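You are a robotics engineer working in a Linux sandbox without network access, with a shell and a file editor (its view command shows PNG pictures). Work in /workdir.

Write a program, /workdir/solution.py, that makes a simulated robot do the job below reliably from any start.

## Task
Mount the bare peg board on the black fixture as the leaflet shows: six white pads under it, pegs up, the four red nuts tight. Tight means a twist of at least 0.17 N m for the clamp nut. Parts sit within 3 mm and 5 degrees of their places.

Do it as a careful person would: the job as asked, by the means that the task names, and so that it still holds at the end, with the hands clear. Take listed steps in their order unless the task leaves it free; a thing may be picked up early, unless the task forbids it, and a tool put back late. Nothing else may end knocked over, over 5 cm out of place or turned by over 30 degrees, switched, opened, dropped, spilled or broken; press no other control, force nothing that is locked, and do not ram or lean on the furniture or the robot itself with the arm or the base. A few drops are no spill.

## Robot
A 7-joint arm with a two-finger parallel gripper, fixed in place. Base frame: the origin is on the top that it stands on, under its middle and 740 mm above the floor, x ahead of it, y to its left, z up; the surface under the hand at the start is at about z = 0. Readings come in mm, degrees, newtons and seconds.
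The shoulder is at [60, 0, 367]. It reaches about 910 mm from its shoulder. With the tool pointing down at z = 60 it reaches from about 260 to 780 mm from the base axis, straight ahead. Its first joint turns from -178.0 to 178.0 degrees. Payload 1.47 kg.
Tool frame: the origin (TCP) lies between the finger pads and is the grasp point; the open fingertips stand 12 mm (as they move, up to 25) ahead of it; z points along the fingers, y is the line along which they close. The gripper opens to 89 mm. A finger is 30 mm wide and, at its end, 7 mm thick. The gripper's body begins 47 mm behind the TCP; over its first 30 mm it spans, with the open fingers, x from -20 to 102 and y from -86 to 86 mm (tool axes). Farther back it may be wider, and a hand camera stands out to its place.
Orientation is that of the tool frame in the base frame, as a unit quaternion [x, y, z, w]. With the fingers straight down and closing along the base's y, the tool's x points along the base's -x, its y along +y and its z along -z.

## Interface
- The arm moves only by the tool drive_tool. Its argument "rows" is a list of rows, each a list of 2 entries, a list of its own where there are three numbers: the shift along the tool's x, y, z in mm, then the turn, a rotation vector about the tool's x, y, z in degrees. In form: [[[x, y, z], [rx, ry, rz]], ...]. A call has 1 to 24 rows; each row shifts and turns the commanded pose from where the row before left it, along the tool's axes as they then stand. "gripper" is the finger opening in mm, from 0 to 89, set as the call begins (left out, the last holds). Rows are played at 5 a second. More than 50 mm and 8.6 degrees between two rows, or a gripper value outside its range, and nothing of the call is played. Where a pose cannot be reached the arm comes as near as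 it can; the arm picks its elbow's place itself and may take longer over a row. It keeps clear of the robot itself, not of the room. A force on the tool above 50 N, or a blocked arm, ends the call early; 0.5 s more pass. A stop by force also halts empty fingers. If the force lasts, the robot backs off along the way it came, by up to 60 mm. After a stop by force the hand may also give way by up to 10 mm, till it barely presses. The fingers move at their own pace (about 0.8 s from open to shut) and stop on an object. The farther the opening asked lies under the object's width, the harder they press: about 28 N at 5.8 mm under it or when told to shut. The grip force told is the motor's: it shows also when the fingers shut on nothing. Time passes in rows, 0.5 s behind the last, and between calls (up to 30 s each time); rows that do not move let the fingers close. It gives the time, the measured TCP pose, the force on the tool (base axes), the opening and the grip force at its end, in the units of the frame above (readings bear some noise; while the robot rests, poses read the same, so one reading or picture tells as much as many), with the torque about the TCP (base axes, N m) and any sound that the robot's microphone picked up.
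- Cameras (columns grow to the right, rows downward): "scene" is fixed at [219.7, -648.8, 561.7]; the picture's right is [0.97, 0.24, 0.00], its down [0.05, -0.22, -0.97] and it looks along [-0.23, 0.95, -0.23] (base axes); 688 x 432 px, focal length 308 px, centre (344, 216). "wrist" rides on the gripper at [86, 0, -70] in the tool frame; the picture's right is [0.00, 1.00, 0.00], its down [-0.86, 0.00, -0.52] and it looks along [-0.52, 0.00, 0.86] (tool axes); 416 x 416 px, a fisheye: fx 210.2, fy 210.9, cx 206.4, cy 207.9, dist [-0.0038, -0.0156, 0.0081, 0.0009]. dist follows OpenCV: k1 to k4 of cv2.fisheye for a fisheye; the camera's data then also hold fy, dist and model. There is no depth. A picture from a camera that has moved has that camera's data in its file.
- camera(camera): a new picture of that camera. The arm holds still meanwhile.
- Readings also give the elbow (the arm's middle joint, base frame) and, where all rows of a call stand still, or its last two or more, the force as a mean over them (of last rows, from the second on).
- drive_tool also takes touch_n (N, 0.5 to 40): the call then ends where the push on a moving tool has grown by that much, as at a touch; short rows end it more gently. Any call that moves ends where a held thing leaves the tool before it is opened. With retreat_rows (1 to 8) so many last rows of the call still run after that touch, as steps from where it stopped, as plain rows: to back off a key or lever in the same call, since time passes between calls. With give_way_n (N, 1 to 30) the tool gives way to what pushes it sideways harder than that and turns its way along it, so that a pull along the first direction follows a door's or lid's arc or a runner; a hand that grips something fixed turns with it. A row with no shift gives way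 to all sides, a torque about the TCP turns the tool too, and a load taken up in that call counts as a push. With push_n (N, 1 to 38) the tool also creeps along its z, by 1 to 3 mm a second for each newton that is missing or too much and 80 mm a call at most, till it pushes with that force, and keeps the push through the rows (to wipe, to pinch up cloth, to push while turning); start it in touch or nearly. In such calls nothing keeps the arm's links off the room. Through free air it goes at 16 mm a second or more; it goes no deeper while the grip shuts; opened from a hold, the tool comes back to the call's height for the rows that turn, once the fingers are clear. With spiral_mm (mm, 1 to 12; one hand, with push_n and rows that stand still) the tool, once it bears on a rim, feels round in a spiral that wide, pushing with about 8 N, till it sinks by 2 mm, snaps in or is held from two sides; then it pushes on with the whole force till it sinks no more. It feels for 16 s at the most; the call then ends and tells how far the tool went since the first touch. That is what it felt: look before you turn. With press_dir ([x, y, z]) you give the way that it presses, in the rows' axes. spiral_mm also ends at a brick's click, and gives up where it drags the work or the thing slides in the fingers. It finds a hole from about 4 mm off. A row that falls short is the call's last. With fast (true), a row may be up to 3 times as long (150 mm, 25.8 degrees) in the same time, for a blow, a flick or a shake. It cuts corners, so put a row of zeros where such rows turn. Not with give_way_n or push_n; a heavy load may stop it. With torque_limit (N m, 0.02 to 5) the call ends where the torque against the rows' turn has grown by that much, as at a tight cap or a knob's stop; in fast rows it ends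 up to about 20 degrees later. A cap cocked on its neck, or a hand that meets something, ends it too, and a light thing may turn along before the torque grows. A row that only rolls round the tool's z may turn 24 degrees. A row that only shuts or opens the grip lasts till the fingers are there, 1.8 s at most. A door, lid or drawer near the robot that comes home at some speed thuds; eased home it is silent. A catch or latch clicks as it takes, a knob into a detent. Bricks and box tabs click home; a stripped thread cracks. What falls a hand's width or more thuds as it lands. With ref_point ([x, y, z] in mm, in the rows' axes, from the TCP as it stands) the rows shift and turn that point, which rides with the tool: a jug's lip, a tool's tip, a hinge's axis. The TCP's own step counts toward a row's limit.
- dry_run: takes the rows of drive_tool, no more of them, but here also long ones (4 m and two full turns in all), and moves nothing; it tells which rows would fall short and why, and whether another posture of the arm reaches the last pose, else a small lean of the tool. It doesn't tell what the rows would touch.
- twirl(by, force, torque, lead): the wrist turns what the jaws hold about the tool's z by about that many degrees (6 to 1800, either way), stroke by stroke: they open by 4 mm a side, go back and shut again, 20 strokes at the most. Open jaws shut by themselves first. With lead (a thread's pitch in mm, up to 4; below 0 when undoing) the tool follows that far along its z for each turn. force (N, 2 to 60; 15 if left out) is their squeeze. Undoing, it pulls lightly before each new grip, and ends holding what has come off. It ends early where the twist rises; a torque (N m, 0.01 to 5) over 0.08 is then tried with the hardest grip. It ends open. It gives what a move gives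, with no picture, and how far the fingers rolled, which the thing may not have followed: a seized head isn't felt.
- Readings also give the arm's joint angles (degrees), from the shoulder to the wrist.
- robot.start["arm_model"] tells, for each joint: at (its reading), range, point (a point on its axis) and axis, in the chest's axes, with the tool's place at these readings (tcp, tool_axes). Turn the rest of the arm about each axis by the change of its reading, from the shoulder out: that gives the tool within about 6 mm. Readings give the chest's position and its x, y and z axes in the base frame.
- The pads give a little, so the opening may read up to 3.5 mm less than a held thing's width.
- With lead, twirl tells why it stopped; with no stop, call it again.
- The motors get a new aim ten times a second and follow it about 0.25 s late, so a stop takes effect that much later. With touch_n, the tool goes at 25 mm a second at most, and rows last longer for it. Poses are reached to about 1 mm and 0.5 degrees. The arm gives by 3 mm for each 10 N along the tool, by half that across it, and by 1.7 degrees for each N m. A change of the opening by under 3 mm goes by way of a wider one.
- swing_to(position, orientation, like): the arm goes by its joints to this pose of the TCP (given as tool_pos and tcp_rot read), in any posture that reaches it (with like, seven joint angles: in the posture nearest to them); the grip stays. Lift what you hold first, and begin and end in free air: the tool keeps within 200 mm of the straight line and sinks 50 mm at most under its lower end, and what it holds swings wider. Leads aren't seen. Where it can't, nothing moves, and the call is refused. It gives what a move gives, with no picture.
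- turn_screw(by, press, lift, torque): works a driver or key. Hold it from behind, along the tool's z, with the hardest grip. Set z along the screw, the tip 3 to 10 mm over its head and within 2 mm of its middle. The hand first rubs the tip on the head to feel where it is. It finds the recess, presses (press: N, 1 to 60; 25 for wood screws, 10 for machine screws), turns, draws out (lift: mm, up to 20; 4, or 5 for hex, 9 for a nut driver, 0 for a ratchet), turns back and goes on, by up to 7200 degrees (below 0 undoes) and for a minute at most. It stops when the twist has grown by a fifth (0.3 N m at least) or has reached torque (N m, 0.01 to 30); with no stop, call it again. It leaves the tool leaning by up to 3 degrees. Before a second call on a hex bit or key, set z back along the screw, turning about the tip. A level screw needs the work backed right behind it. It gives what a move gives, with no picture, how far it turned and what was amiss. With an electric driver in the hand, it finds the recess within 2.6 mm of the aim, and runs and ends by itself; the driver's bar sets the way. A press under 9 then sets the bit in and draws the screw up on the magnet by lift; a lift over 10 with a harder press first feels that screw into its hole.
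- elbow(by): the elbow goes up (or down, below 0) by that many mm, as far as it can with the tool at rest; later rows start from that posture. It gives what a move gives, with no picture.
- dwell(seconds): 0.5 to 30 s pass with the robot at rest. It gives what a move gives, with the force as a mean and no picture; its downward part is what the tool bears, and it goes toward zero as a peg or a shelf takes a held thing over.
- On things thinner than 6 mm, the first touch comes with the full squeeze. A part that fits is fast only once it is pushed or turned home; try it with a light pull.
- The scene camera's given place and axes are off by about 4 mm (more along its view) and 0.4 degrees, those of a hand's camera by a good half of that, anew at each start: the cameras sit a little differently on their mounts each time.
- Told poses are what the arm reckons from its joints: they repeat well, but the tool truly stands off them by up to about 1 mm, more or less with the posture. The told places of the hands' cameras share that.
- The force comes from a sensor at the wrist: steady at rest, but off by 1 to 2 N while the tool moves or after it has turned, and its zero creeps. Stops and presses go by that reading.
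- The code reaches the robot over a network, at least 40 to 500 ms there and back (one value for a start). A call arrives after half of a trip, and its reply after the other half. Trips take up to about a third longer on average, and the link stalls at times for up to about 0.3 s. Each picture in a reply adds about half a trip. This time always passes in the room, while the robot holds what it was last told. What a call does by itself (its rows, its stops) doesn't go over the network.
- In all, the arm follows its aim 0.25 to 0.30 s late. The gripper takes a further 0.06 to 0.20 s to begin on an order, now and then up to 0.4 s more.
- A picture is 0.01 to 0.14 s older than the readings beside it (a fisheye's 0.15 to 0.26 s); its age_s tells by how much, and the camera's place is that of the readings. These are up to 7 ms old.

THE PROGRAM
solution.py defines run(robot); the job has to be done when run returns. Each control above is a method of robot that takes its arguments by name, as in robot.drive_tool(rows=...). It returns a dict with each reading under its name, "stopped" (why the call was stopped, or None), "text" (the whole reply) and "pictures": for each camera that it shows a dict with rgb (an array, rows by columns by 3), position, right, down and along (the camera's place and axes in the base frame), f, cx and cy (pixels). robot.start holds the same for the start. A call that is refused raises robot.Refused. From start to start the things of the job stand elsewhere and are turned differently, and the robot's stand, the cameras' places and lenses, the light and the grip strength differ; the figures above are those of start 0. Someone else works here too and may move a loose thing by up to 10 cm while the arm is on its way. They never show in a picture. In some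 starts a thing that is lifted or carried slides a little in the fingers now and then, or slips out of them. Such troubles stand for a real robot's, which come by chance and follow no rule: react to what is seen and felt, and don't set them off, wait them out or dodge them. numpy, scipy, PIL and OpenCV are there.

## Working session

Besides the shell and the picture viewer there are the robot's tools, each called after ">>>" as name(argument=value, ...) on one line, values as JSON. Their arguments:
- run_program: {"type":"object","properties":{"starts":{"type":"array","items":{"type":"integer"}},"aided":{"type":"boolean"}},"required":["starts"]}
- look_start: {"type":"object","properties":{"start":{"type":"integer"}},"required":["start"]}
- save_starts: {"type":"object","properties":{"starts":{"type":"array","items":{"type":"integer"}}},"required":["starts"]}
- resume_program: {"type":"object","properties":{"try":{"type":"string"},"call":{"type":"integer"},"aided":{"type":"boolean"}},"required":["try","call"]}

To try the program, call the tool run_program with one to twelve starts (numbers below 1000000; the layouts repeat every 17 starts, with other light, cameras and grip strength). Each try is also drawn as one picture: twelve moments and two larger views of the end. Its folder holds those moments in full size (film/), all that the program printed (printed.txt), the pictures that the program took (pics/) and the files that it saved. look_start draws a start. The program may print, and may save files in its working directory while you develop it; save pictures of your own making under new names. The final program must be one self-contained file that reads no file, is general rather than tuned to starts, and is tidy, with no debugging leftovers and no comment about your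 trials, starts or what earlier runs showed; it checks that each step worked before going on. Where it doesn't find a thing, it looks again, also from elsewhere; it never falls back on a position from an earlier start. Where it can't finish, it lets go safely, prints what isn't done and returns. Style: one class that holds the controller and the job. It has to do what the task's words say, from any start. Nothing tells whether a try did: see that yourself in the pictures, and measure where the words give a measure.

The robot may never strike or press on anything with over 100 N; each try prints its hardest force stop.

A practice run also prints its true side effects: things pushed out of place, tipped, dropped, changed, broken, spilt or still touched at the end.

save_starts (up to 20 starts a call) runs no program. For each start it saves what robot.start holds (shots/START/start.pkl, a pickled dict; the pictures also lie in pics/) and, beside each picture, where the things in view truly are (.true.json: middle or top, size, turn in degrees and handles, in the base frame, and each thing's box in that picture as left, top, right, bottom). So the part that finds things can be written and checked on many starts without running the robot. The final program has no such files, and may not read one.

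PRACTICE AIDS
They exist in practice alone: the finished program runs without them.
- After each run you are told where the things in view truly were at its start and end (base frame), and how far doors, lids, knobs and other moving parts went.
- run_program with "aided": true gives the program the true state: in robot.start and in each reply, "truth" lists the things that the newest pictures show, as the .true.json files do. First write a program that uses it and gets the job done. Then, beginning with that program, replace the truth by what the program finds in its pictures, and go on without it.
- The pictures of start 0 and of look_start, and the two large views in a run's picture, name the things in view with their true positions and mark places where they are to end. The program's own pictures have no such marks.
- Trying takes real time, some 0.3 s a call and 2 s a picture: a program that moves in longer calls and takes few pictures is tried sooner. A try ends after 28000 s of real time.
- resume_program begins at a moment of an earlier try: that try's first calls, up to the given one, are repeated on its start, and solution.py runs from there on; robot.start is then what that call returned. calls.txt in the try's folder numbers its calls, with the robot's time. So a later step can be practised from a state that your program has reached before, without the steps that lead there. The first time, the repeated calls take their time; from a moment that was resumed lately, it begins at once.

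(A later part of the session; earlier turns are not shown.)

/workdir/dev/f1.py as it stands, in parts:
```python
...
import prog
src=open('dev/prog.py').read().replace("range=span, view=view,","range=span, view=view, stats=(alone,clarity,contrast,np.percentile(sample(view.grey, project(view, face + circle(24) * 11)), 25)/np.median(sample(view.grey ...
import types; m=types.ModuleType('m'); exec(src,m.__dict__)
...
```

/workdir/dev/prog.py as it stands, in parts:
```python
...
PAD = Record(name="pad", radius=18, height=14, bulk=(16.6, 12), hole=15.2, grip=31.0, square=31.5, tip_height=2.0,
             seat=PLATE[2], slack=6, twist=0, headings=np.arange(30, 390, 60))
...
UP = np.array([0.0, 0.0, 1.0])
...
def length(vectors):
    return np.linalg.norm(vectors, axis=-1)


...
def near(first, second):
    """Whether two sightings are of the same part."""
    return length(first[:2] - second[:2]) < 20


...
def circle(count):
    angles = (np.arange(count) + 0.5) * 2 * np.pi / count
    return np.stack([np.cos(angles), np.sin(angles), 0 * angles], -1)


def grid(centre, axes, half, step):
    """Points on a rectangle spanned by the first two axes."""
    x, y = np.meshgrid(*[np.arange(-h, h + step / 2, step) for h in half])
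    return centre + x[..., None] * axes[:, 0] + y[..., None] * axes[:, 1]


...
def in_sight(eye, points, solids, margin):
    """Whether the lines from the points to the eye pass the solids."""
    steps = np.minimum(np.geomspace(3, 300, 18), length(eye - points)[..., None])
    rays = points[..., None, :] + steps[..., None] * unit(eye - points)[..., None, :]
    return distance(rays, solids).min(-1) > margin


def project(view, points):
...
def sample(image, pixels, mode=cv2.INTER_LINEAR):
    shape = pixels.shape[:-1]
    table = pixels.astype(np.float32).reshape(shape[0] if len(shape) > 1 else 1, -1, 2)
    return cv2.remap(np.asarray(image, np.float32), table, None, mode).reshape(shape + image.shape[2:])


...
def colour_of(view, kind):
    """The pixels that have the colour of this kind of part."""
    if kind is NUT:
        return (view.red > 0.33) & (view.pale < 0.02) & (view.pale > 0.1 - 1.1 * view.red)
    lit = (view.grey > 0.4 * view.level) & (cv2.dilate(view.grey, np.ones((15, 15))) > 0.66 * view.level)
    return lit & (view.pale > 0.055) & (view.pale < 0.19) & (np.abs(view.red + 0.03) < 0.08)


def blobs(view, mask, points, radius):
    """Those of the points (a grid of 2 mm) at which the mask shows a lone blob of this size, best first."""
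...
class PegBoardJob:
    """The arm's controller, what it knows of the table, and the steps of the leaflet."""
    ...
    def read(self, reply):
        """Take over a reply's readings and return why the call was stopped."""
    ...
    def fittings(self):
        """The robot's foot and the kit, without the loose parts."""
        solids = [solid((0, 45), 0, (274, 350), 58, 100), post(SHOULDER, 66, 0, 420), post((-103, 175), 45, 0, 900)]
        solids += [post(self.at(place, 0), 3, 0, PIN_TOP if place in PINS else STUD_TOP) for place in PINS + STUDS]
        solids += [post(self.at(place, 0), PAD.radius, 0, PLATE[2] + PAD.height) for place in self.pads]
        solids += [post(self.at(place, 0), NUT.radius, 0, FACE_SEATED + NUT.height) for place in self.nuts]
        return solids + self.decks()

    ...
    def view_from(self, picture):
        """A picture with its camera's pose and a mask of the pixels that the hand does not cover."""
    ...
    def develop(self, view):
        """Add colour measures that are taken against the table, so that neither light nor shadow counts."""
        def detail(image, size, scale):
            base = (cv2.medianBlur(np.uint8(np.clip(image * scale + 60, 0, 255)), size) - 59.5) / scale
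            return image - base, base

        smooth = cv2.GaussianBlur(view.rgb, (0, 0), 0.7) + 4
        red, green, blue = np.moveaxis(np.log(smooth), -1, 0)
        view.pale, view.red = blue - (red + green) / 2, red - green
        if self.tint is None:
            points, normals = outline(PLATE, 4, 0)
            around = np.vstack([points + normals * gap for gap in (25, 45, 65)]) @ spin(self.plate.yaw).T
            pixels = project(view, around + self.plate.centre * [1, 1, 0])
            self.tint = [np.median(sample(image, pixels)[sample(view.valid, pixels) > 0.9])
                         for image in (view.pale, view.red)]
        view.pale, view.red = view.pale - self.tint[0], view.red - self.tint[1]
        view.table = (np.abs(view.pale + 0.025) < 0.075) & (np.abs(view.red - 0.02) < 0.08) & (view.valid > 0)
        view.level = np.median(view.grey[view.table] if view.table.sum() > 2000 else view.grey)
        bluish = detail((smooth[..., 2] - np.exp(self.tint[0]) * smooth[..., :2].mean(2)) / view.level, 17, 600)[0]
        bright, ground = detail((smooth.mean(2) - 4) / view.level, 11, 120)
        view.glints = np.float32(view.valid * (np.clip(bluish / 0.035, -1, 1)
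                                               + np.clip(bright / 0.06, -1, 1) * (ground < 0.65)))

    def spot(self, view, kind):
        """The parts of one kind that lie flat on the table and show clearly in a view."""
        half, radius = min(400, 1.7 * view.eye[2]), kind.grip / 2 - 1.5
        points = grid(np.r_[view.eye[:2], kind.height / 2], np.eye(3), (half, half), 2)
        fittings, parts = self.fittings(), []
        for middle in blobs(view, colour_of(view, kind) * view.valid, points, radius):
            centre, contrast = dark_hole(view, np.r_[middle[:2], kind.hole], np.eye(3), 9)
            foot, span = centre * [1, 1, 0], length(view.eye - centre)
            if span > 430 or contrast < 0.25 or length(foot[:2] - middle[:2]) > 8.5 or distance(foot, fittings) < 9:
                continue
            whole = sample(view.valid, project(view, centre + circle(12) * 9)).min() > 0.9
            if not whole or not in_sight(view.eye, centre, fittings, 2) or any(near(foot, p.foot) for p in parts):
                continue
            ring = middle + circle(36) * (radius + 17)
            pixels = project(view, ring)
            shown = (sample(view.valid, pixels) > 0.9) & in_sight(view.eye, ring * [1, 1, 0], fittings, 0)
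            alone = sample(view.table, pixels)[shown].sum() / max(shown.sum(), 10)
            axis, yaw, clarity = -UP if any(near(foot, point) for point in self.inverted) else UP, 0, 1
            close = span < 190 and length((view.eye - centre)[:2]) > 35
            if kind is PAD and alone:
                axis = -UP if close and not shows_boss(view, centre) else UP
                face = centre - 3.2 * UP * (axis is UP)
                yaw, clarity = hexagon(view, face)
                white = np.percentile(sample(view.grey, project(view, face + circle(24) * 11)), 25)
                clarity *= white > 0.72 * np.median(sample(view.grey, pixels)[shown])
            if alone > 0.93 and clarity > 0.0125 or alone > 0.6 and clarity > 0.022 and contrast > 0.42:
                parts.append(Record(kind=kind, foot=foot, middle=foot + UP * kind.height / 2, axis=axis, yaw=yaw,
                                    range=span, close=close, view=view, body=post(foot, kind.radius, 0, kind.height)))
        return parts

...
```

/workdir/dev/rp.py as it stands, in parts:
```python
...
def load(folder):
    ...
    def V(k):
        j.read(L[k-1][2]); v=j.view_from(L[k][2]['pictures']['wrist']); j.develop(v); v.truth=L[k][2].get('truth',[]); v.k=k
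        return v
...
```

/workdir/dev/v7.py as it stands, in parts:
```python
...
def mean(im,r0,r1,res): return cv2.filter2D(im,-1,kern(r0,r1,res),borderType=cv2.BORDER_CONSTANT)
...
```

View /workdir/dev/sheet_033_start67.png

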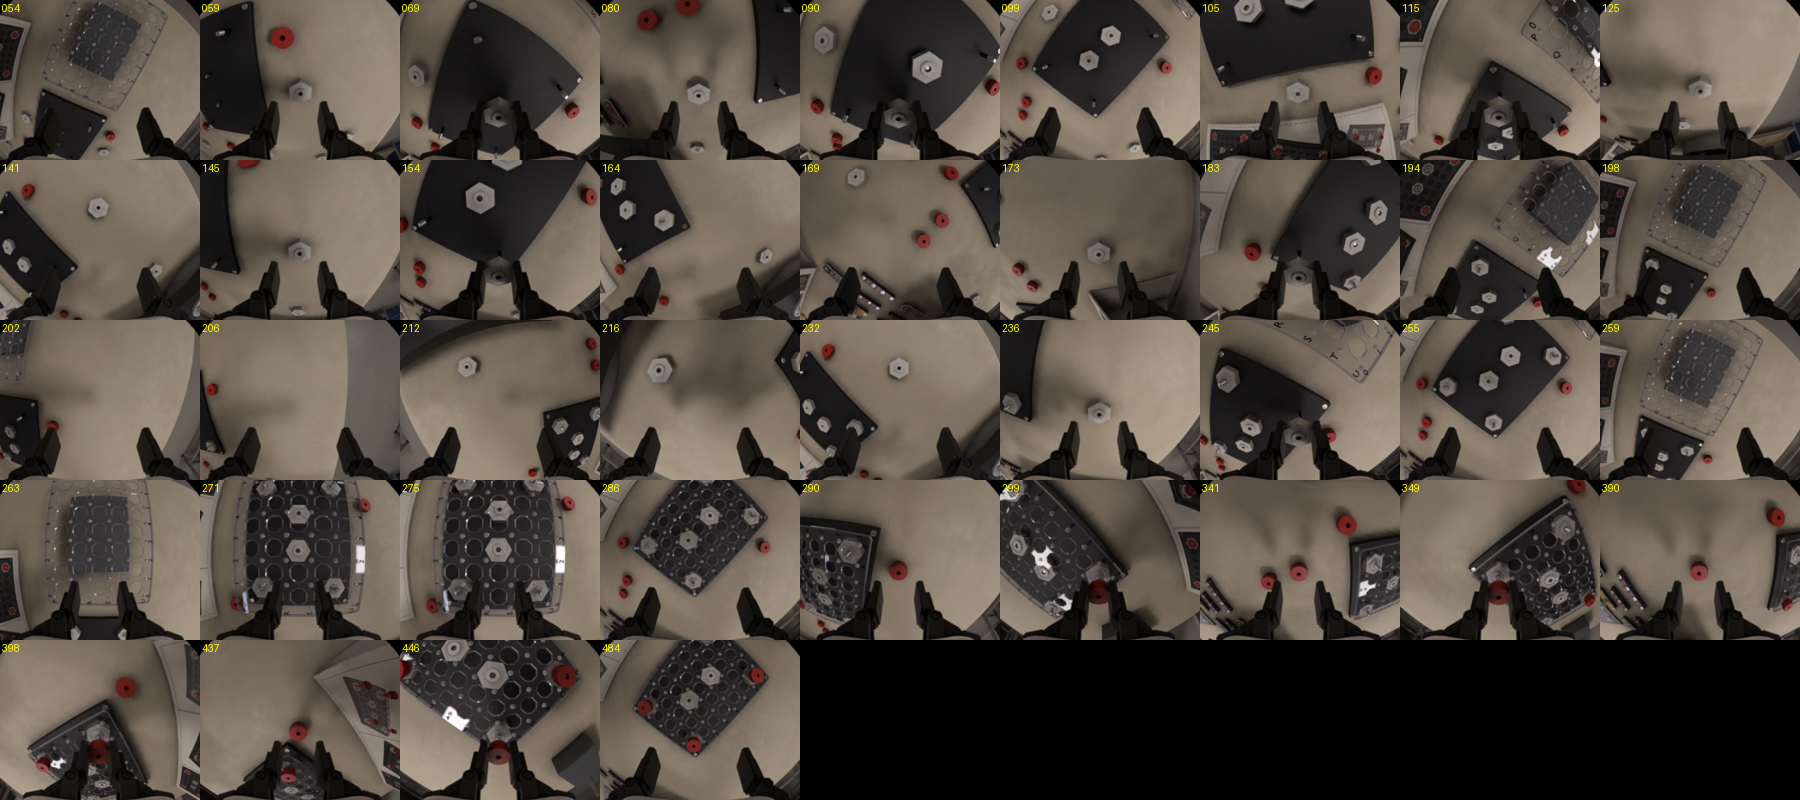

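View /workdir/dev/sheet_032_start61.png

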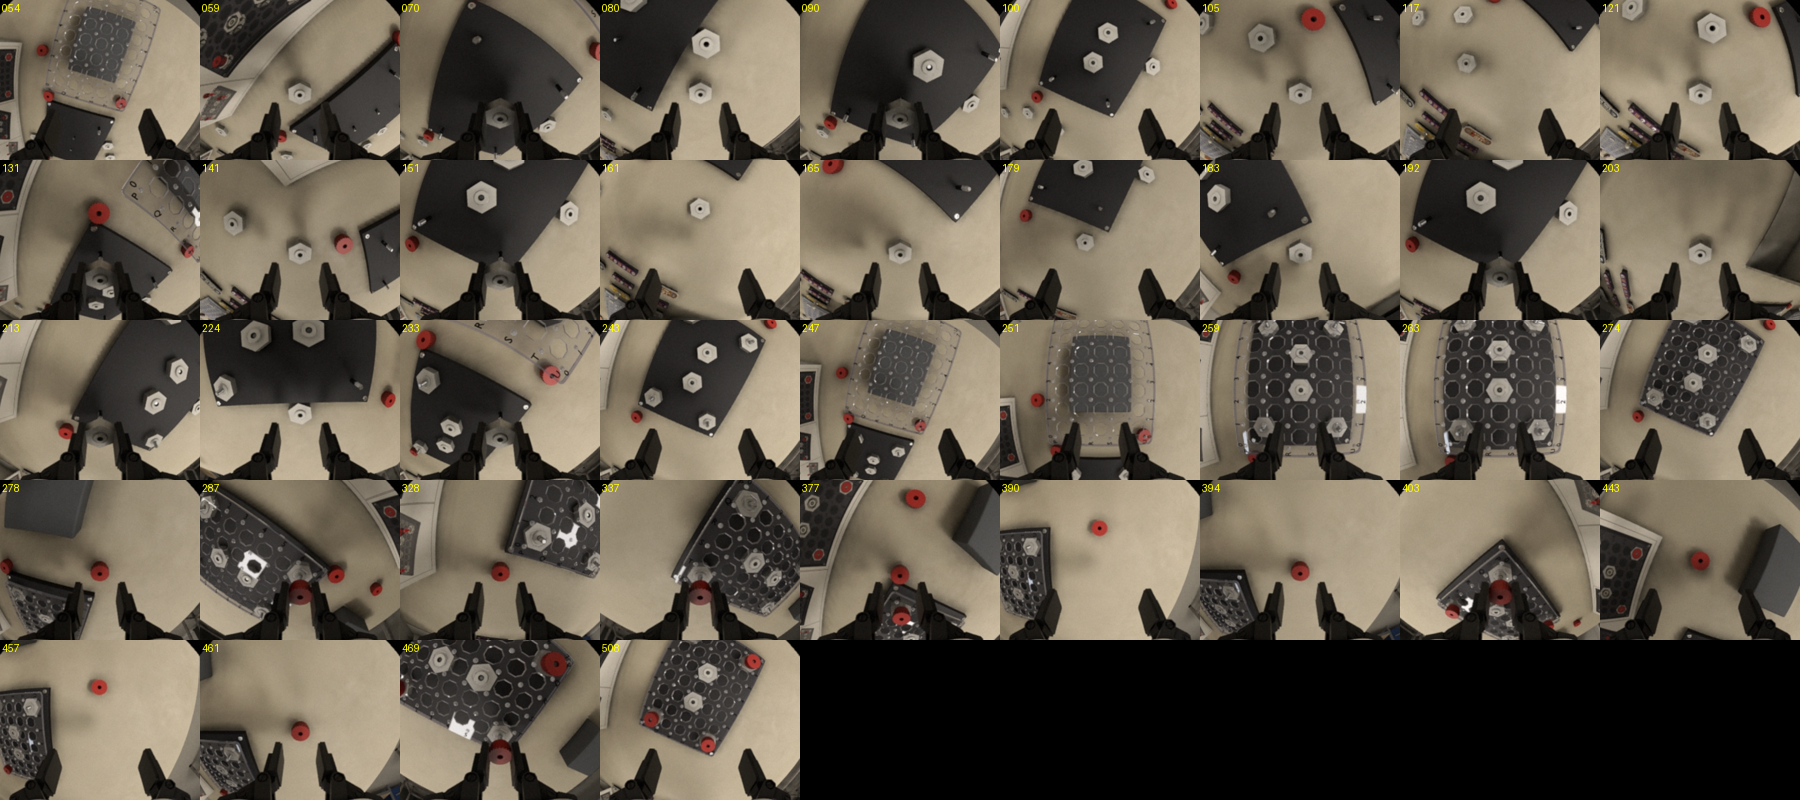

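```bash
cd /workdir; cat > dev/shade.py <<'E'
import sys, glob, json, os; sys.path.insert(0, 'dev')
import numpy as np, cv2
from PIL import Image
from prog import *
def job(run, centre, yaw):
    j = PegBoardJob(Record(start={'width': 89, 'tool_pos': [0, 0, 300], 'tcp_rot': [0, 1, 0, 0], 'stopped': None}))
    j.plate = Record(centre=np.array([*centre, 12.]), yaw=yaw)
    fs = sorted(glob.glob(f'{run}/pics/*_wrist.png'), key=lambda f: int(os.path.basename(f).split('_')[0]))[1:]
    for f in fs:
        p = json.load(open(f[:-4] + '.json')); p['rgb'] = np.array(Image.open(f).convert('RGB'))
        for k in ('position', 'right', 'down', 'along'): p[k] = np.array(p[k])
        v = j.view_from(p); j.develop(v); v.name = os.path.basename(f)[:3]
        yield j, v
if __name__ == '__main__':
    P = np.array([74, 253, 7.])
    for run in ('013_start9', '020_start26', '030_start43', '032_start60', '033_start6129'):
        print(run)
        for j, v in job('runs/' + run, (410, 290), 0):
            px = project(v, P + circle(12) * 11)
            if sample(v.valid, px).min() < 0.9 or length(v.eye - P) > 330 or not in_sight(v.eye, P, j.fittings(), 2): continue
            ring = project(v, P * [1, 1, 0] + circle(24) * 32)
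            hit = any(near(p.foot, P) for p in j.spot(v, PAD))
            if sample(v.pale, px).mean() < 0.03: continue
            print(' ', v.name, 'range %3.0f' % length(v.eye - P), 'grey/level %.2f' % (np.median(sample(v.grey, px)) / v.level),
                  'max %.2f' % (np.median(sample(cv2.dilate(v.grey, np.ones((15, 15))), px)) / v.level),
                  'ring/level %.2f' % (np.median(sample(v.grey, ring)) / v.level), 'pale %.3f red %.3f' % (np.median(sample(v.pale, px)), np.median(sample(v.red, px))),
                  'cover %.2f' % sample(colour_of(v, PAD), px).mean(), 'table %.2f' % sample(v.table, ring).mean(), 'HIT' if hit else '-')
E
python dev/shade.py
```

```text
013_start9
  025 range 310 grey/level 0.66 max 0.78 ring/level 0.60 pale 0.078 red -0.035 cover 1.00 table 0.96 HIT
020_start26
  193 range 217 grey/level 0.65 max 0.77 ring/level 0.60 pale 0.064 red -0.030 cover 0.74 table 1.00 HIT
  240 range 152 grey/level 0.69 max 0.81 ring/level 0.61 pale 0.077 red -0.028 cover 0.91 table 1.00 HIT
030_start43
  109 range 311 grey/level 0.42 max 0.62 ring/level 0.54 pale 0.061 red -0.024 cover 0.00 table 0.71 -
  202 range 222 grey/level 0.65 max 0.79 ring/level 0.65 pale 0.069 red -0.029 cover 0.74 table 1.00 HIT
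  206 range 152 grey/level 0.64 max 0.74 ring/level 0.63 pale 0.072 red -0.036 cover 0.93 table 1.00 HIT
032_start60
  193 range 211 grey/level 0.56 max 0.62 ring/level 0.54 pale 0.065 red -0.026 cover 0.00 table 1.00 -
  201 range 233 grey/level 0.55 max 0.65 ring/level 0.54 pale 0.071 red -0.030 cover 0.00 table 0.75 -
  256 range 202 grey/level 0.80 max 0.85 ring/level 0.74 pale 0.072 red -0.030 cover 0.97 table 1.00 HIT
  261 range 188 grey/level 0.72 max 0.80 ring/level 0.65 pale 0.076 red -0.031 cover 1.00 table 1.00 HIT
033_start6129
  190 range 212 grey/level 0.54 max 0.63 ring/level 0.57 pale 0.041 red -0.019 cover 0.00 table 1.00 -
  241 range 202 grey/level 0.84 max 0.93 ring/level 0.81 pale 0.054 red -0.024 cover 0.50 table 1.00 HIT
  246 range 152 grey/level 0.70 max 0.81 ring/level 0.68 pale 0.057 red -0.025 cover 0.63 table 1.00 HIT
```

```bash
cd /workdir; nproc; ls runs/*/log.pkl | wc -l; cat > dev/padstat.py <<'E'
import sys, glob; sys.path.insert(0, 'dev')
from rp import *
import prog
from multiprocessing import Pool
cv2.setNumThreads(1)
def one(folder):
    try: j, L, cams, V = load(folder)
    except Exception as e: return []
    out = []
    for k in cams:
        v = V(k)
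        for t in v.truth:
            if 'pad' in t['name'] and abs(t['centre'][2] - 7) < 0.6:
                P = np.array(t['centre'], float); px = project(v, P + 3 * UP + circle(16) * 11)
                if sample(v.valid, px).min() < 0.9 or length(v.eye - P) > 300 or not in_sight(v.eye, P, j.fittings(), 2): continue
                ring = project(v, P * [1, 1, 0] + circle(36) * 34); ok = sample(v.table, ring) > 0.9
                if ok.sum() < 12: continue
                m = lambda im, p: np.median(sample(im, p))
                out.append((folder, k, *P[:2], length(v.eye - P), m(v.grey, px) / v.level, m(cv2.dilate(v.grey, np.ones((15, 15))), px) / v.level,
                            m(v.grey, ring[ok]) / v.level, m(v.pale, px), m(v.pale, ring[ok]), m(v.red, px), sample(colour_of(v, PAD), px).mean()))
    return out
if __name__ == '__main__':
    R = sum(Pool(4).map(one, sorted(f[:-8] for f in glob.glob('runs/0[123]*/log.pkl'))), [])
    pickle.dump(R, open('dev/padstat.pkl', 'wb'))
    A = np.array([r[2:] for r in R]); print(len(A), len({r[0] for r in R}))
    for name, c in (('grey', A[:, 3]), ('max', A[:, 4]), ('grey/ring', A[:, 3] / A[:, 5]), ('pale', A[:, 6]), ('ringpale', A[:, 7]), ('rel', A[:, 6] - A[:, 7]), ('red', A[:, 8]), ('cover', A[:, 9])):
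        print(name, np.round(np.percentile(c, [0, 0.5, 2, 10, 50, 90, 99, 100]), 3))
    for k in np.argsort(A[:, 9])[:25]: print(R[k][:2], np.round(A[k], 3).tolist())
E
timeout 570 python dev/padstat.py
```

```text
2
46
1285 46
grey [0.65 0.69 0.78 0.89 1.22 1.42 1.64 1.83]
max [0.72 0.78 0.86 1.   1.29 1.51 1.76 1.94]
grey/ring [0.75 0.88 0.93 1.06 1.21 1.27 1.38 1.48]
pale [0.06 0.07 0.08 0.1  0.11 0.13 0.13 0.16]
ringpale [-0.04 -0.04 -0.03 -0.02  0.    0.01  0.02  0.03]
rel [0.08 0.09 0.09 0.1  0.11 0.12 0.13 0.15]
red [-0.06 -0.06 -0.05 -0.05 -0.04 -0.04 -0.03 -0.02]
cover [0.56 0.93 0.99 1.   1.   1.   1.   1.  ]
('runs/014_start15', 324) [309.0, 303.0, 174.225, 0.843, 1.113, 1.081, 0.094, 0.008, -0.037, 0.562]
('runs/014_start15', 281) [311.0, 306.0, 161.54, 0.779, 0.985, 1.038, 0.084, 0.005, -0.041, 0.608]
('runs/020_start26', 162) [74.0, 253.0, 220.94, 0.656, 0.765, 0.615, 0.071, -0.028, -0.032, 0.752]
('runs/028_start30', 74) [444.0, -132.0, 185.355, 0.849, 0.905, 0.759, 0.06, -0.04, -0.025, 0.807]
('runs/030_start43', 173) [74.0, 253.0, 154.097, 0.647, 0.739, 0.626, 0.081, -0.022, -0.035, 0.901]
('runs/030_start48', 140) [569.0, -9.0, 244.57, 0.918, 1.022, 0.78, 0.074, -0.041, -0.029, 0.906]
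('runs/030_start47', 74) [444.0, -132.0, 182.289, 0.863, 0.925, 0.773, 0.064, -0.026, -0.021, 0.919]
('runs/028_start12', 82) [302.0, 281.0, 253.65, 0.809, 0.909, 0.731, 0.095, -0.017, -0.039, 0.94]
('runs/030_start48', 30) [569.0, -9.0, 185.059, 0.876, 0.99, 0.732, 0.065, -0.038, -0.027, 0.949]
('runs/030_start48', 62) [329.0, 186.0, 252.062, 1.101, 1.221, 0.912, 0.097, -0.029, -0.037, 0.952]
('runs/028_start1', 46) [363.0, 36.0, 252.397, 1.186, 1.252, 0.983, 0.123, 0.019, -0.043, 0.957]
('runs/016_start6', 70) [370.0, -9.0, 232.641, 1.421, 1.56, 1.199, 0.115, -0.0, -0.045, 0.967]
('runs/020_start26', 206) [74.0, 253.0, 156.211, 0.686, 0.813, 0.628, 0.073, -0.025, -0.032, 0.967]
('runs/030_start36', 49) [209.0, 322.0, 236.809, 0.854, 0.931, 0.732, 0.099, -0.011, -0.039, 0.969]
('runs/030_start48', 54) [569.0, -9.0, 147.575, 1.016, 1.11, 0.808, 0.071, -0.032, -0.031, 0.972]
('runs/028_start14', 26) [227.0, -60.0, 279.458, 1.253, 1.385, 1.069, 0.123, 0.007, -0.05, 0.976]
('runs/020_start13', 74) [444.0, -132.0, 186.716, 0.759, 0.843, 0.68, 0.076, -0.027, -0.03, 0.978]
('runs/018_start7', 107) [467.0, 358.0, 211.919, 0.724, 0.784, 0.612, 0.087, -0.026, -0.03, 0.982]
('runs/016_start6', 22) [259.0, -140.0, 296.183, 1.382, 1.554, 1.168, 0.117, 0.02, -0.044, 0.983]
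('runs/030_start48', 70) [569.0, -9.0, 174.204, 0.82, 0.895, 0.716, 0.066, -0.041, -0.025, 0.984]
('runs/028_start14', 62) [329.0, 186.0, 252.606, 1.245, 1.462, 0.986, 0.11, -0.001, -0.042, 0.984]
('runs/028_start12', 30) [302.0, 341.0, 277.588, 0.807, 0.901, 0.675, 0.089, -0.019, -0.037, 0.986]
('runs/030_start42', 128) [93.0, 262.0, 263.889, 0.838, 0.953, 0.976, 0.094, 0.011, -0.032, 0.988]
('runs/014_start15', 328) [309.0, 303.0, 224.677, 1.201, 1.332, 1.041, 0.114, 0.003, -0.046, 0.989]
('runs/030_start43', 30) [247.0, 400.0, 264.187, 0.941, 1.06, 0.783, 0.095, -0.012, -0.035, 0.992]
```

```bash
cd /workdir; cp dev/prog.py dev/prog_v6.py; python - <<'E'
s = open('dev/prog.py').read()
old = '''    lit = (view.grey > 0.4 * view.level) & (cv2.dilate(view.grey, np.ones((15, 15))) > 0.66 * view.level)
    return lit & (view.pale > 0.055) & (view.pale < 0.19) & (np.abs(view.red + 0.03) < 0.08)
'''
new = '''    light = view.grey / view.level
    lit = (light > 0.4) & (cv2.dilate(light, np.ones((15, 15))) > 0.66 * np.maximum(1 + view.shade, 0.75))
    return lit & (view.pale > 0.055 + view.shade_tint) & (view.pale < 0.19) & (np.abs(view.red + 0.03) < 0.08)
'''
assert old in s; s = s.replace(old, new)
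old = '''            return image - base, base

'''
new = '''            return image - base, base

        def shortfall(image):
            total, weight = (cv2.GaussianBlur(np.float32(view.table * part), (0, 0), 20) for part in (image, 1))
            return np.minimum(total / (weight + 0.05), 0)

'''
assert old in s; s = s.replace(old, new)
old = '''        bluish = detail('''
new = '''        view.shade, view.shade_tint = shortfall(view.grey / view.level - 1), shortfall(view.pale)
        bluish = detail('''
assert old in s; s = s.replace(old, new)
open('dev/prog.py', 'w').write(s)
E
python dev/shade.py
cat > dev/padcmp.py <<'E'
import sys, glob; sys.path.insert(0, 'dev')
from rp import *
import prog, prog_v6
from multiprocessing import Pool
cv2.setNumThreads(1)
NEW = prog.colour_of
def one(folder):
    try: j, L, cams, V = load(folder)
    except Exception as e: return []
    out = []
    for k in cams:
        v = V(k)
        if v.eye[2] > 300 and k > cams[3]: continue
        pads = [np.array(t['centre'], float) for t in v.truth if 'pad' in t['name']]
        res = []
        for fn in (prog_v6.colour_of, NEW):
            prog.colour_of = lambda view, kind: fn(view, prog_v6.PAD if fn is not NEW else PAD)
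            found = j.spot(v, PAD)
            pts = grid(np.r_[v.eye[:2], 10], np.eye(3), (200, 200), 2)
            bl = blobs(v, prog.colour_of(v, PAD) * v.valid, pts, 14)
            res.append(([tuple(np.round(p.foot[:2])) for p in found if any(near(p.foot, q) for q in pads)],
                        [tuple(np.round(p.foot[:2])) for p in found if not any(near(p.foot, q) for q in pads)],
                        [tuple(np.round(b[:2])) for b in bl if not any(length(b[:2] - q[:2]) < 35 for q in pads)]))
        out.append((folder, k, res))
    return out
if __name__ == '__main__':
    R = sum(Pool(2).map(one, sorted(f[:-8] for f in glob.glob('runs/0[123]*/log.pkl')), 1), [])
    pickle.dump(R, open('dev/padcmp.pkl', 'wb'))
    for i, n in enumerate(('old', 'new')): print(n, 'views', len(R), 'hits/false/decoy blobs', [sum(len(r[2][i][c]) for r in R) for c in range(3)])
    for r in R:
        if len(r[2][0][0]) > len(r[2][1][0]) or len(r[2][1][1]) > len(r[2][0][1]): print(r[0], r[1], np.array(r[2][0][0]).tolist(), np.array(r[2][1][0]).tolist(), np.array(r[2][1][1]).tolist())
E
nohup python dev/padcmp.py > dev/padcmp.txt 2>&1 &
sleep 520; cat dev/padcmp.txt
```

```text
013_start9
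  025 range 310 grey/level 0.66 max 0.78 ring/level 0.60 pale 0.078 red -0.035 cover 1.00 table 0.96 HIT
020_start26
  193 range 217 grey/level 0.65 max 0.77 ring/level 0.60 pale 0.064 red -0.030 cover 1.00 table 1.00 HIT
  240 range 152 grey/level 0.69 max 0.81 ring/level 0.61 pale 0.077 red -0.028 cover 1.00 table 1.00 HIT
030_start43
  109 range 311 grey/level 0.42 max 0.62 ring/level 0.54 pale 0.061 red -0.024 cover 0.55 table 0.71 -
  202 range 222 grey/level 0.65 max 0.79 ring/level 0.65 pale 0.069 red -0.029 cover 0.85 table 1.00 HIT
  206 range 152 grey/level 0.64 max 0.74 ring/level 0.63 pale 0.072 red -0.036 cover 1.00 table 1.00 HIT
032_start60
  193 range 211 grey/level 0.56 max 0.62 ring/level 0.54 pale 0.065 red -0.026 cover 1.00 table 1.00 HIT
  201 range 233 grey/level 0.55 max 0.65 ring/level 0.54 pale 0.071 red -0.030 cover 1.00 table 0.75 -
  256 range 202 grey/level 0.80 max 0.85 ring/level 0.74 pale 0.072 red -0.030 cover 1.00 table 1.00 HIT
  261 range 188 grey/level 0.72 max 0.80 ring/level 0.65 pale 0.076 red -0.031 cover 1.00 table 1.00 HIT
033_start6129
  190 range 212 grey/level 0.54 max 0.63 ring/level 0.57 pale 0.041 red -0.019 cover 1.00 table 1.00 HIT
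  241 range 202 grey/level 0.84 max 0.93 ring/level 0.81 pale 0.054 red -0.024 cover 1.00 table 1.00 HIT
  246 range 152 grey/level 0.70 max 0.81 ring/level 0.68 pale 0.057 red -0.025 cover 1.00 table 1.00 HIT
old views 2203 hits/false/decoy blobs [1400, 32, 5762]
new views 2203 hits/false/decoy blobs [1398, 34, 6066]
runs/020_start17 920 [] [] [[20.0, 357.0]]
runs/029_start1 82 [[347.0, 358.0]] [[347.0, 358.0]] [[394.0, 482.0]]
runs/030_start42 128 [[116.0, 393.0], [93.0, 263.0]] [[116.0, 393.0]] [[-36.0, 430.0]]
runs/030_start48 140 [[569.0, -8.0]] [] []
```

```bash
cd /workdir; cat > dev/padsee.py <<'E'
import sys; sys.path.insert(0, 'dev')
from rp import *
import prog, prog_v6
R = pickle.load(open('dev/padcmp.pkl', 'rb'))
print('old false:', [(r[0][5:], r[1], np.array(r[2][0][1]).astype(int).tolist()) for r in R if r[2][0][1]])
print('gained:', [(r[0][5:], r[1]) for r in R if len(r[2][1][0]) > len(r[2][0][0])])
rows = []
for folder, k, P in (('runs/020_start17', 920, (20, 357)), ('runs/029_start1', 82, (394, 482)), ('runs/030_start42', 128, (93, 263)), ('runs/030_start48', 140, (569, -8))):
    j, L, cams, V = load(folder); v = V(k); c = project(v, np.r_[P, 7.])
    ims = [v.rgb.clip(0, 255).astype(np.uint8).copy()] + [np.repeat(np.uint8(m * 255)[..., None], 3, 2) for m in (prog_v6.colour_of(v, prog_v6.PAD), prog.colour_of(v, PAD))]
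    for im in ims: cv2.circle(im, tuple(np.int32(c).tolist()), 30, (255, 0, 255), 1)
    rows.append(np.vstack([cv2.resize(im[:340], (312, 255)) for im in ims]))
cv2.imwrite('dev/padsee.png', np.hstack(rows)[..., ::-1])
E
python dev/padsee.py
```

```text
old false: [('014_start15', 328, [[62, 396]]), ('014_start15', 343, [[71, 357]]), ('014_start15', 375, [[71, 357]]), ('016_start6', 116, [[322, -188]]), ('016_start6', 132, [[258, -140], [265, 13]]), ('016_start6', 139, [[369, -8], [258, -139]]), ('016_start6', 143, [[259, -139]]), ('016_start6', 163, [[286, -240], [258, -139], [265, 14]]), ('016_start6', 179, [[258, -139], [265, 14]]), ('016_start6', 186, [[258, -140]]), ('016_start6', 193, [[258, -140]]), ('016_start6', 200, [[258, -139]]), ('016_start6', 216, [[258, -139], [265, 14], [281, -244]]), ('016_start6', 234, [[279, -241], [259, -139]]), ('016_start6', 238, [[259, -139], [278, -241]]), ('016_start6', 242, [[278, -241]]), ('017_start2', 199, [[500, 162]]), ('020_start17', 660, [[20, 357]]), ('020_start17', 699, [[19, 356]]), ('020_start17', 707, [[20, 357]]), ('020_start17', 731, [[20, 357]]), ('020_start17', 766, [[20, 357]]), ('030_start42', 128, [[-36, 430]])]
gained: []
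```

View /workdir/dev/padsee.png

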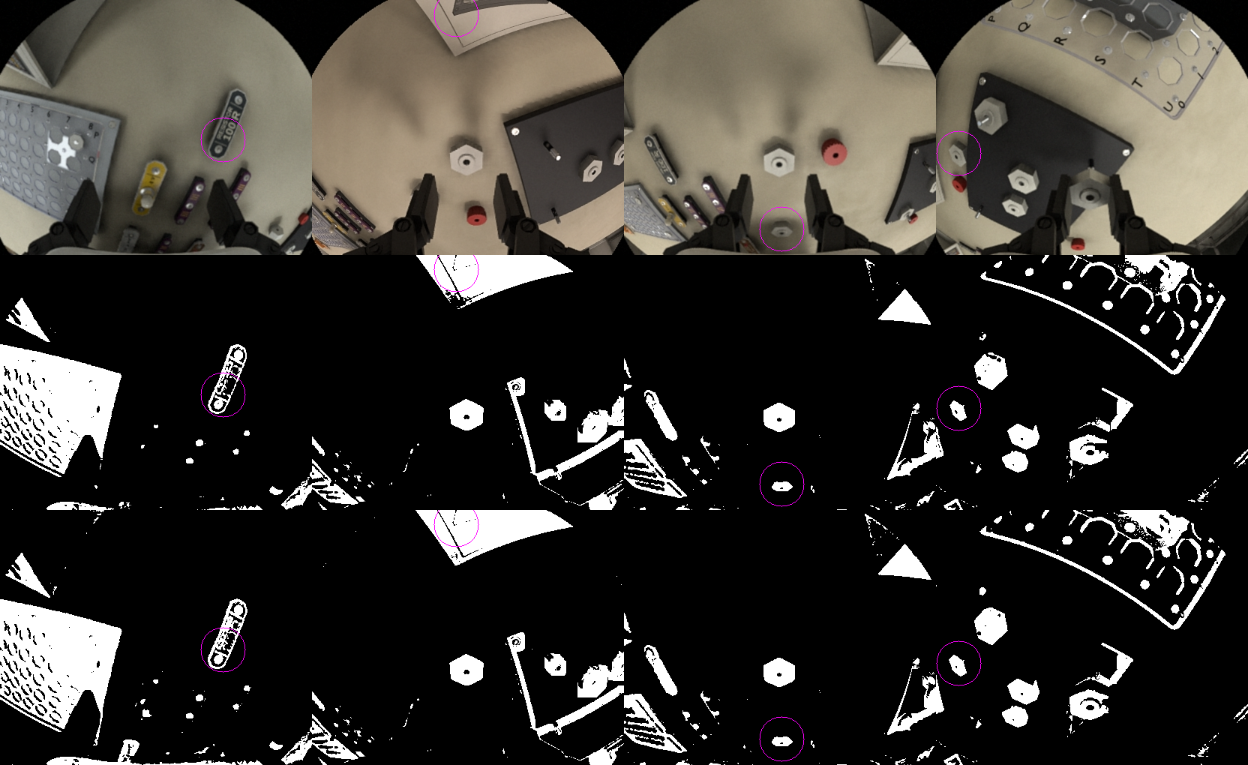

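```bash
cd /workdir; cat > dev/padring.py <<'E'
import sys, glob; sys.path.insert(0, 'dev')
from rp import *
from multiprocessing import Pool
cv2.setNumThreads(1)
R = pickle.load(open('dev/padcmp.pkl', 'rb'))
def one(folder):
    j, L, cams, V = load(folder); out = []
    for f, k, res in R:
        if f != folder or not (res[1][0] or res[1][1]): continue
        v = V(k); pads = [np.array(t['centre'], float) for t in v.truth if 'pad' in t['name']]
        m = colour_of(v, PAD)
        for p in j.spot(v, PAD):
            face = np.r_[p.foot[:2], 12]
            out.append((f[5:], k, any(near(p.foot, q) for q in pads), *np.round(p.foot[:2]), round(p.range), *[sample(m, project(v, face + circle(24) * r)).mean() for r in (11, 13)]))
    return out
if __name__ == '__main__':
    O = sum(Pool(2).map(one, sorted({r[0] for r in R}), 1), [])
    T = np.array([o[5:] for o in O if o[2]], float)
    print(len(T), [np.round(np.percentile(T[:, c], [0, 0.2, 0.5, 1, 2, 5, 20]), 2).tolist() for c in (1, 2)])
    print('close', [np.round(np.percentile(T[T[:, 0] < 190, c], [0, 0.2, 0.5, 1, 2, 5, 20]), 2).tolist() for c in (1, 2)])
    for o in O:
        if not o[2] and not o[0].startswith('016') or o[2] and o[7] < 0.8: print(*o[:3], np.round(np.array(o[3:], float), 2).tolist())
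E
timeout 570 python dev/padring.py
```

```text
1398 [[1.0, 1.0, 1.0, 1.0, 1.0, 1.0, 1.0], [1.0, 1.0, 1.0, 1.0, 1.0, 1.0, 1.0]]
close [[1.0, 1.0, 1.0, 1.0, 1.0, 1.0, 1.0], [1.0, 1.0, 1.0, 1.0, 1.0, 1.0, 1.0]]
014_start15 328 False [62.0, 396.0, 346.0, 0.73, 0.68]
014_start15 343 False [71.0, 357.0, 219.0, 0.69, 0.55]
014_start15 375 False [71.0, 357.0, 218.0, 0.68, 0.56]
017_start2 199 False [500.0, 162.0, 210.0, 1.0, 1.0]
020_start17 660 False [20.0, 357.0, 176.0, 0.68, 0.53]
020_start17 699 False [19.0, 356.0, 182.0, 0.75, 0.71]
020_start17 707 False [20.0, 357.0, 173.0, 0.55, 0.57]
020_start17 731 False [20.0, 357.0, 162.0, 0.51, 0.39]
020_start17 766 False [20.0, 357.0, 207.0, 0.68, 0.7]
020_start17 920 False [20.0, 357.0, 171.0, 0.43, 0.36]
029_start1 82 False [394.0, 482.0, 134.0, 0.99, 0.88]
030_start42 128 False [-36.0, 430.0, 222.0, 0.97, 0.8]
```

```bash
cd /workdir; python - <<'E'
s = open('dev/prog.py').read()
old = '''                clarity *= white > 0.72 * np.median(sample(view.grey, pixels)[shown])
'''
new = '''                cover = sample(colour, project(view, face + circle(24) * 13)).mean()
                clarity *= white > 0.72 * np.median(sample(view.grey, pixels)[shown]) and cover > 0.85
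'''
assert old in s; s = s.replace(old, new)
old = '''        fittings, parts = self.fittings(), []
        for middle in blobs(view, colour_of(view, kind) * view.valid, points, radius):
'''
new = '''        colour, fittings, parts = colour_of(view, kind), self.fittings(), []
        for middle in blobs(view, colour * view.valid, points, radius):
'''
assert old in s; s = s.replace(old, new)
old = '''        def shortfall(image):
'''
new = '''        def shortfall(image):
            """By how much a measure lies under zero on the table round each pixel, as it does in shade."""
'''
assert old in s; s = s.replace(old, new)
open('dev/prog.py', 'w').write(s)
E
awk 'length > 120' dev/prog.py; diff dev/prog_v6.py dev/prog.py; python dev/shade.py | grep -c HIT; timeout 500 python dev/padring.py
```

```text
312,313c312,314
<     lit = (view.grey > 0.4 * view.level) & (cv2.dilate(view.grey, np.ones((15, 15))) > 0.66 * view.level)
<     return lit & (view.pale > 0.055) & (view.pale < 0.19) & (np.abs(view.red + 0.03) < 0.08)
---
>     light = view.grey / view.level
>     lit = (light > 0.4) & (cv2.dilate(light, np.ones((15, 15))) > 0.66 * np.maximum(1 + view.shade, 0.75))
>     return lit & (view.pale > 0.055 + view.shade_tint) & (view.pale < 0.19) & (np.abs(view.red + 0.03) < 0.08)
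680a682,686
>         def shortfall(image):
>             """By how much a measure lies under zero on the table round each pixel, as it does in shade."""
>             total, weight = (cv2.GaussianBlur(np.float32(view.table * part), (0, 0), 20) for part in (image, 1))
>             return np.minimum(total / (weight + 0.05), 0)
> 
692a699
>         view.shade, view.shade_tint = shortfall(view.grey / view.level - 1), shortfall(view.pale)
702,703c709,710
<         fittings, parts = self.fittings(), []
<         for middle in blobs(view, colour_of(view, kind) * view.valid, points, radius):
---
>         colour, fittings, parts = colour_of(view, kind), self.fittings(), []
>         for middle in blobs(view, colour * view.valid, points, radius):
722c729,730
<                 clarity *= white > 0.72 * np.median(sample(view.grey, pixels)[shown])
---
>                 cover = sample(colour, project(view, face + circle(24) * 13)).mean()
>                 clarity *= white > 0.72 * np.median(sample(view.grey, pixels)[shown]) and cover > 0.85
11
1398 [[1.0, 1.0, 1.0, 1.0, 1.0, 1.0, 1.0], [1.0, 1.0, 1.0, 1.0, 1.0, 1.0, 1.0]]
close [[1.0, 1.0, 1.0, 1.0, 1.0, 1.0, 1.0], [1.0, 1.0, 1.0, 1.0, 1.0, 1.0, 1.0]]
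017_start2 199 False [500.0, 162.0, 210.0, 1.0, 1.0]
029_start1 82 False [394.0, 482.0, 134.0, 0.99, 0.88]
```

```bash
cd /workdir; cp dev/prog.py solution.py; python -c "import solution"
```

```text
(no output)
```

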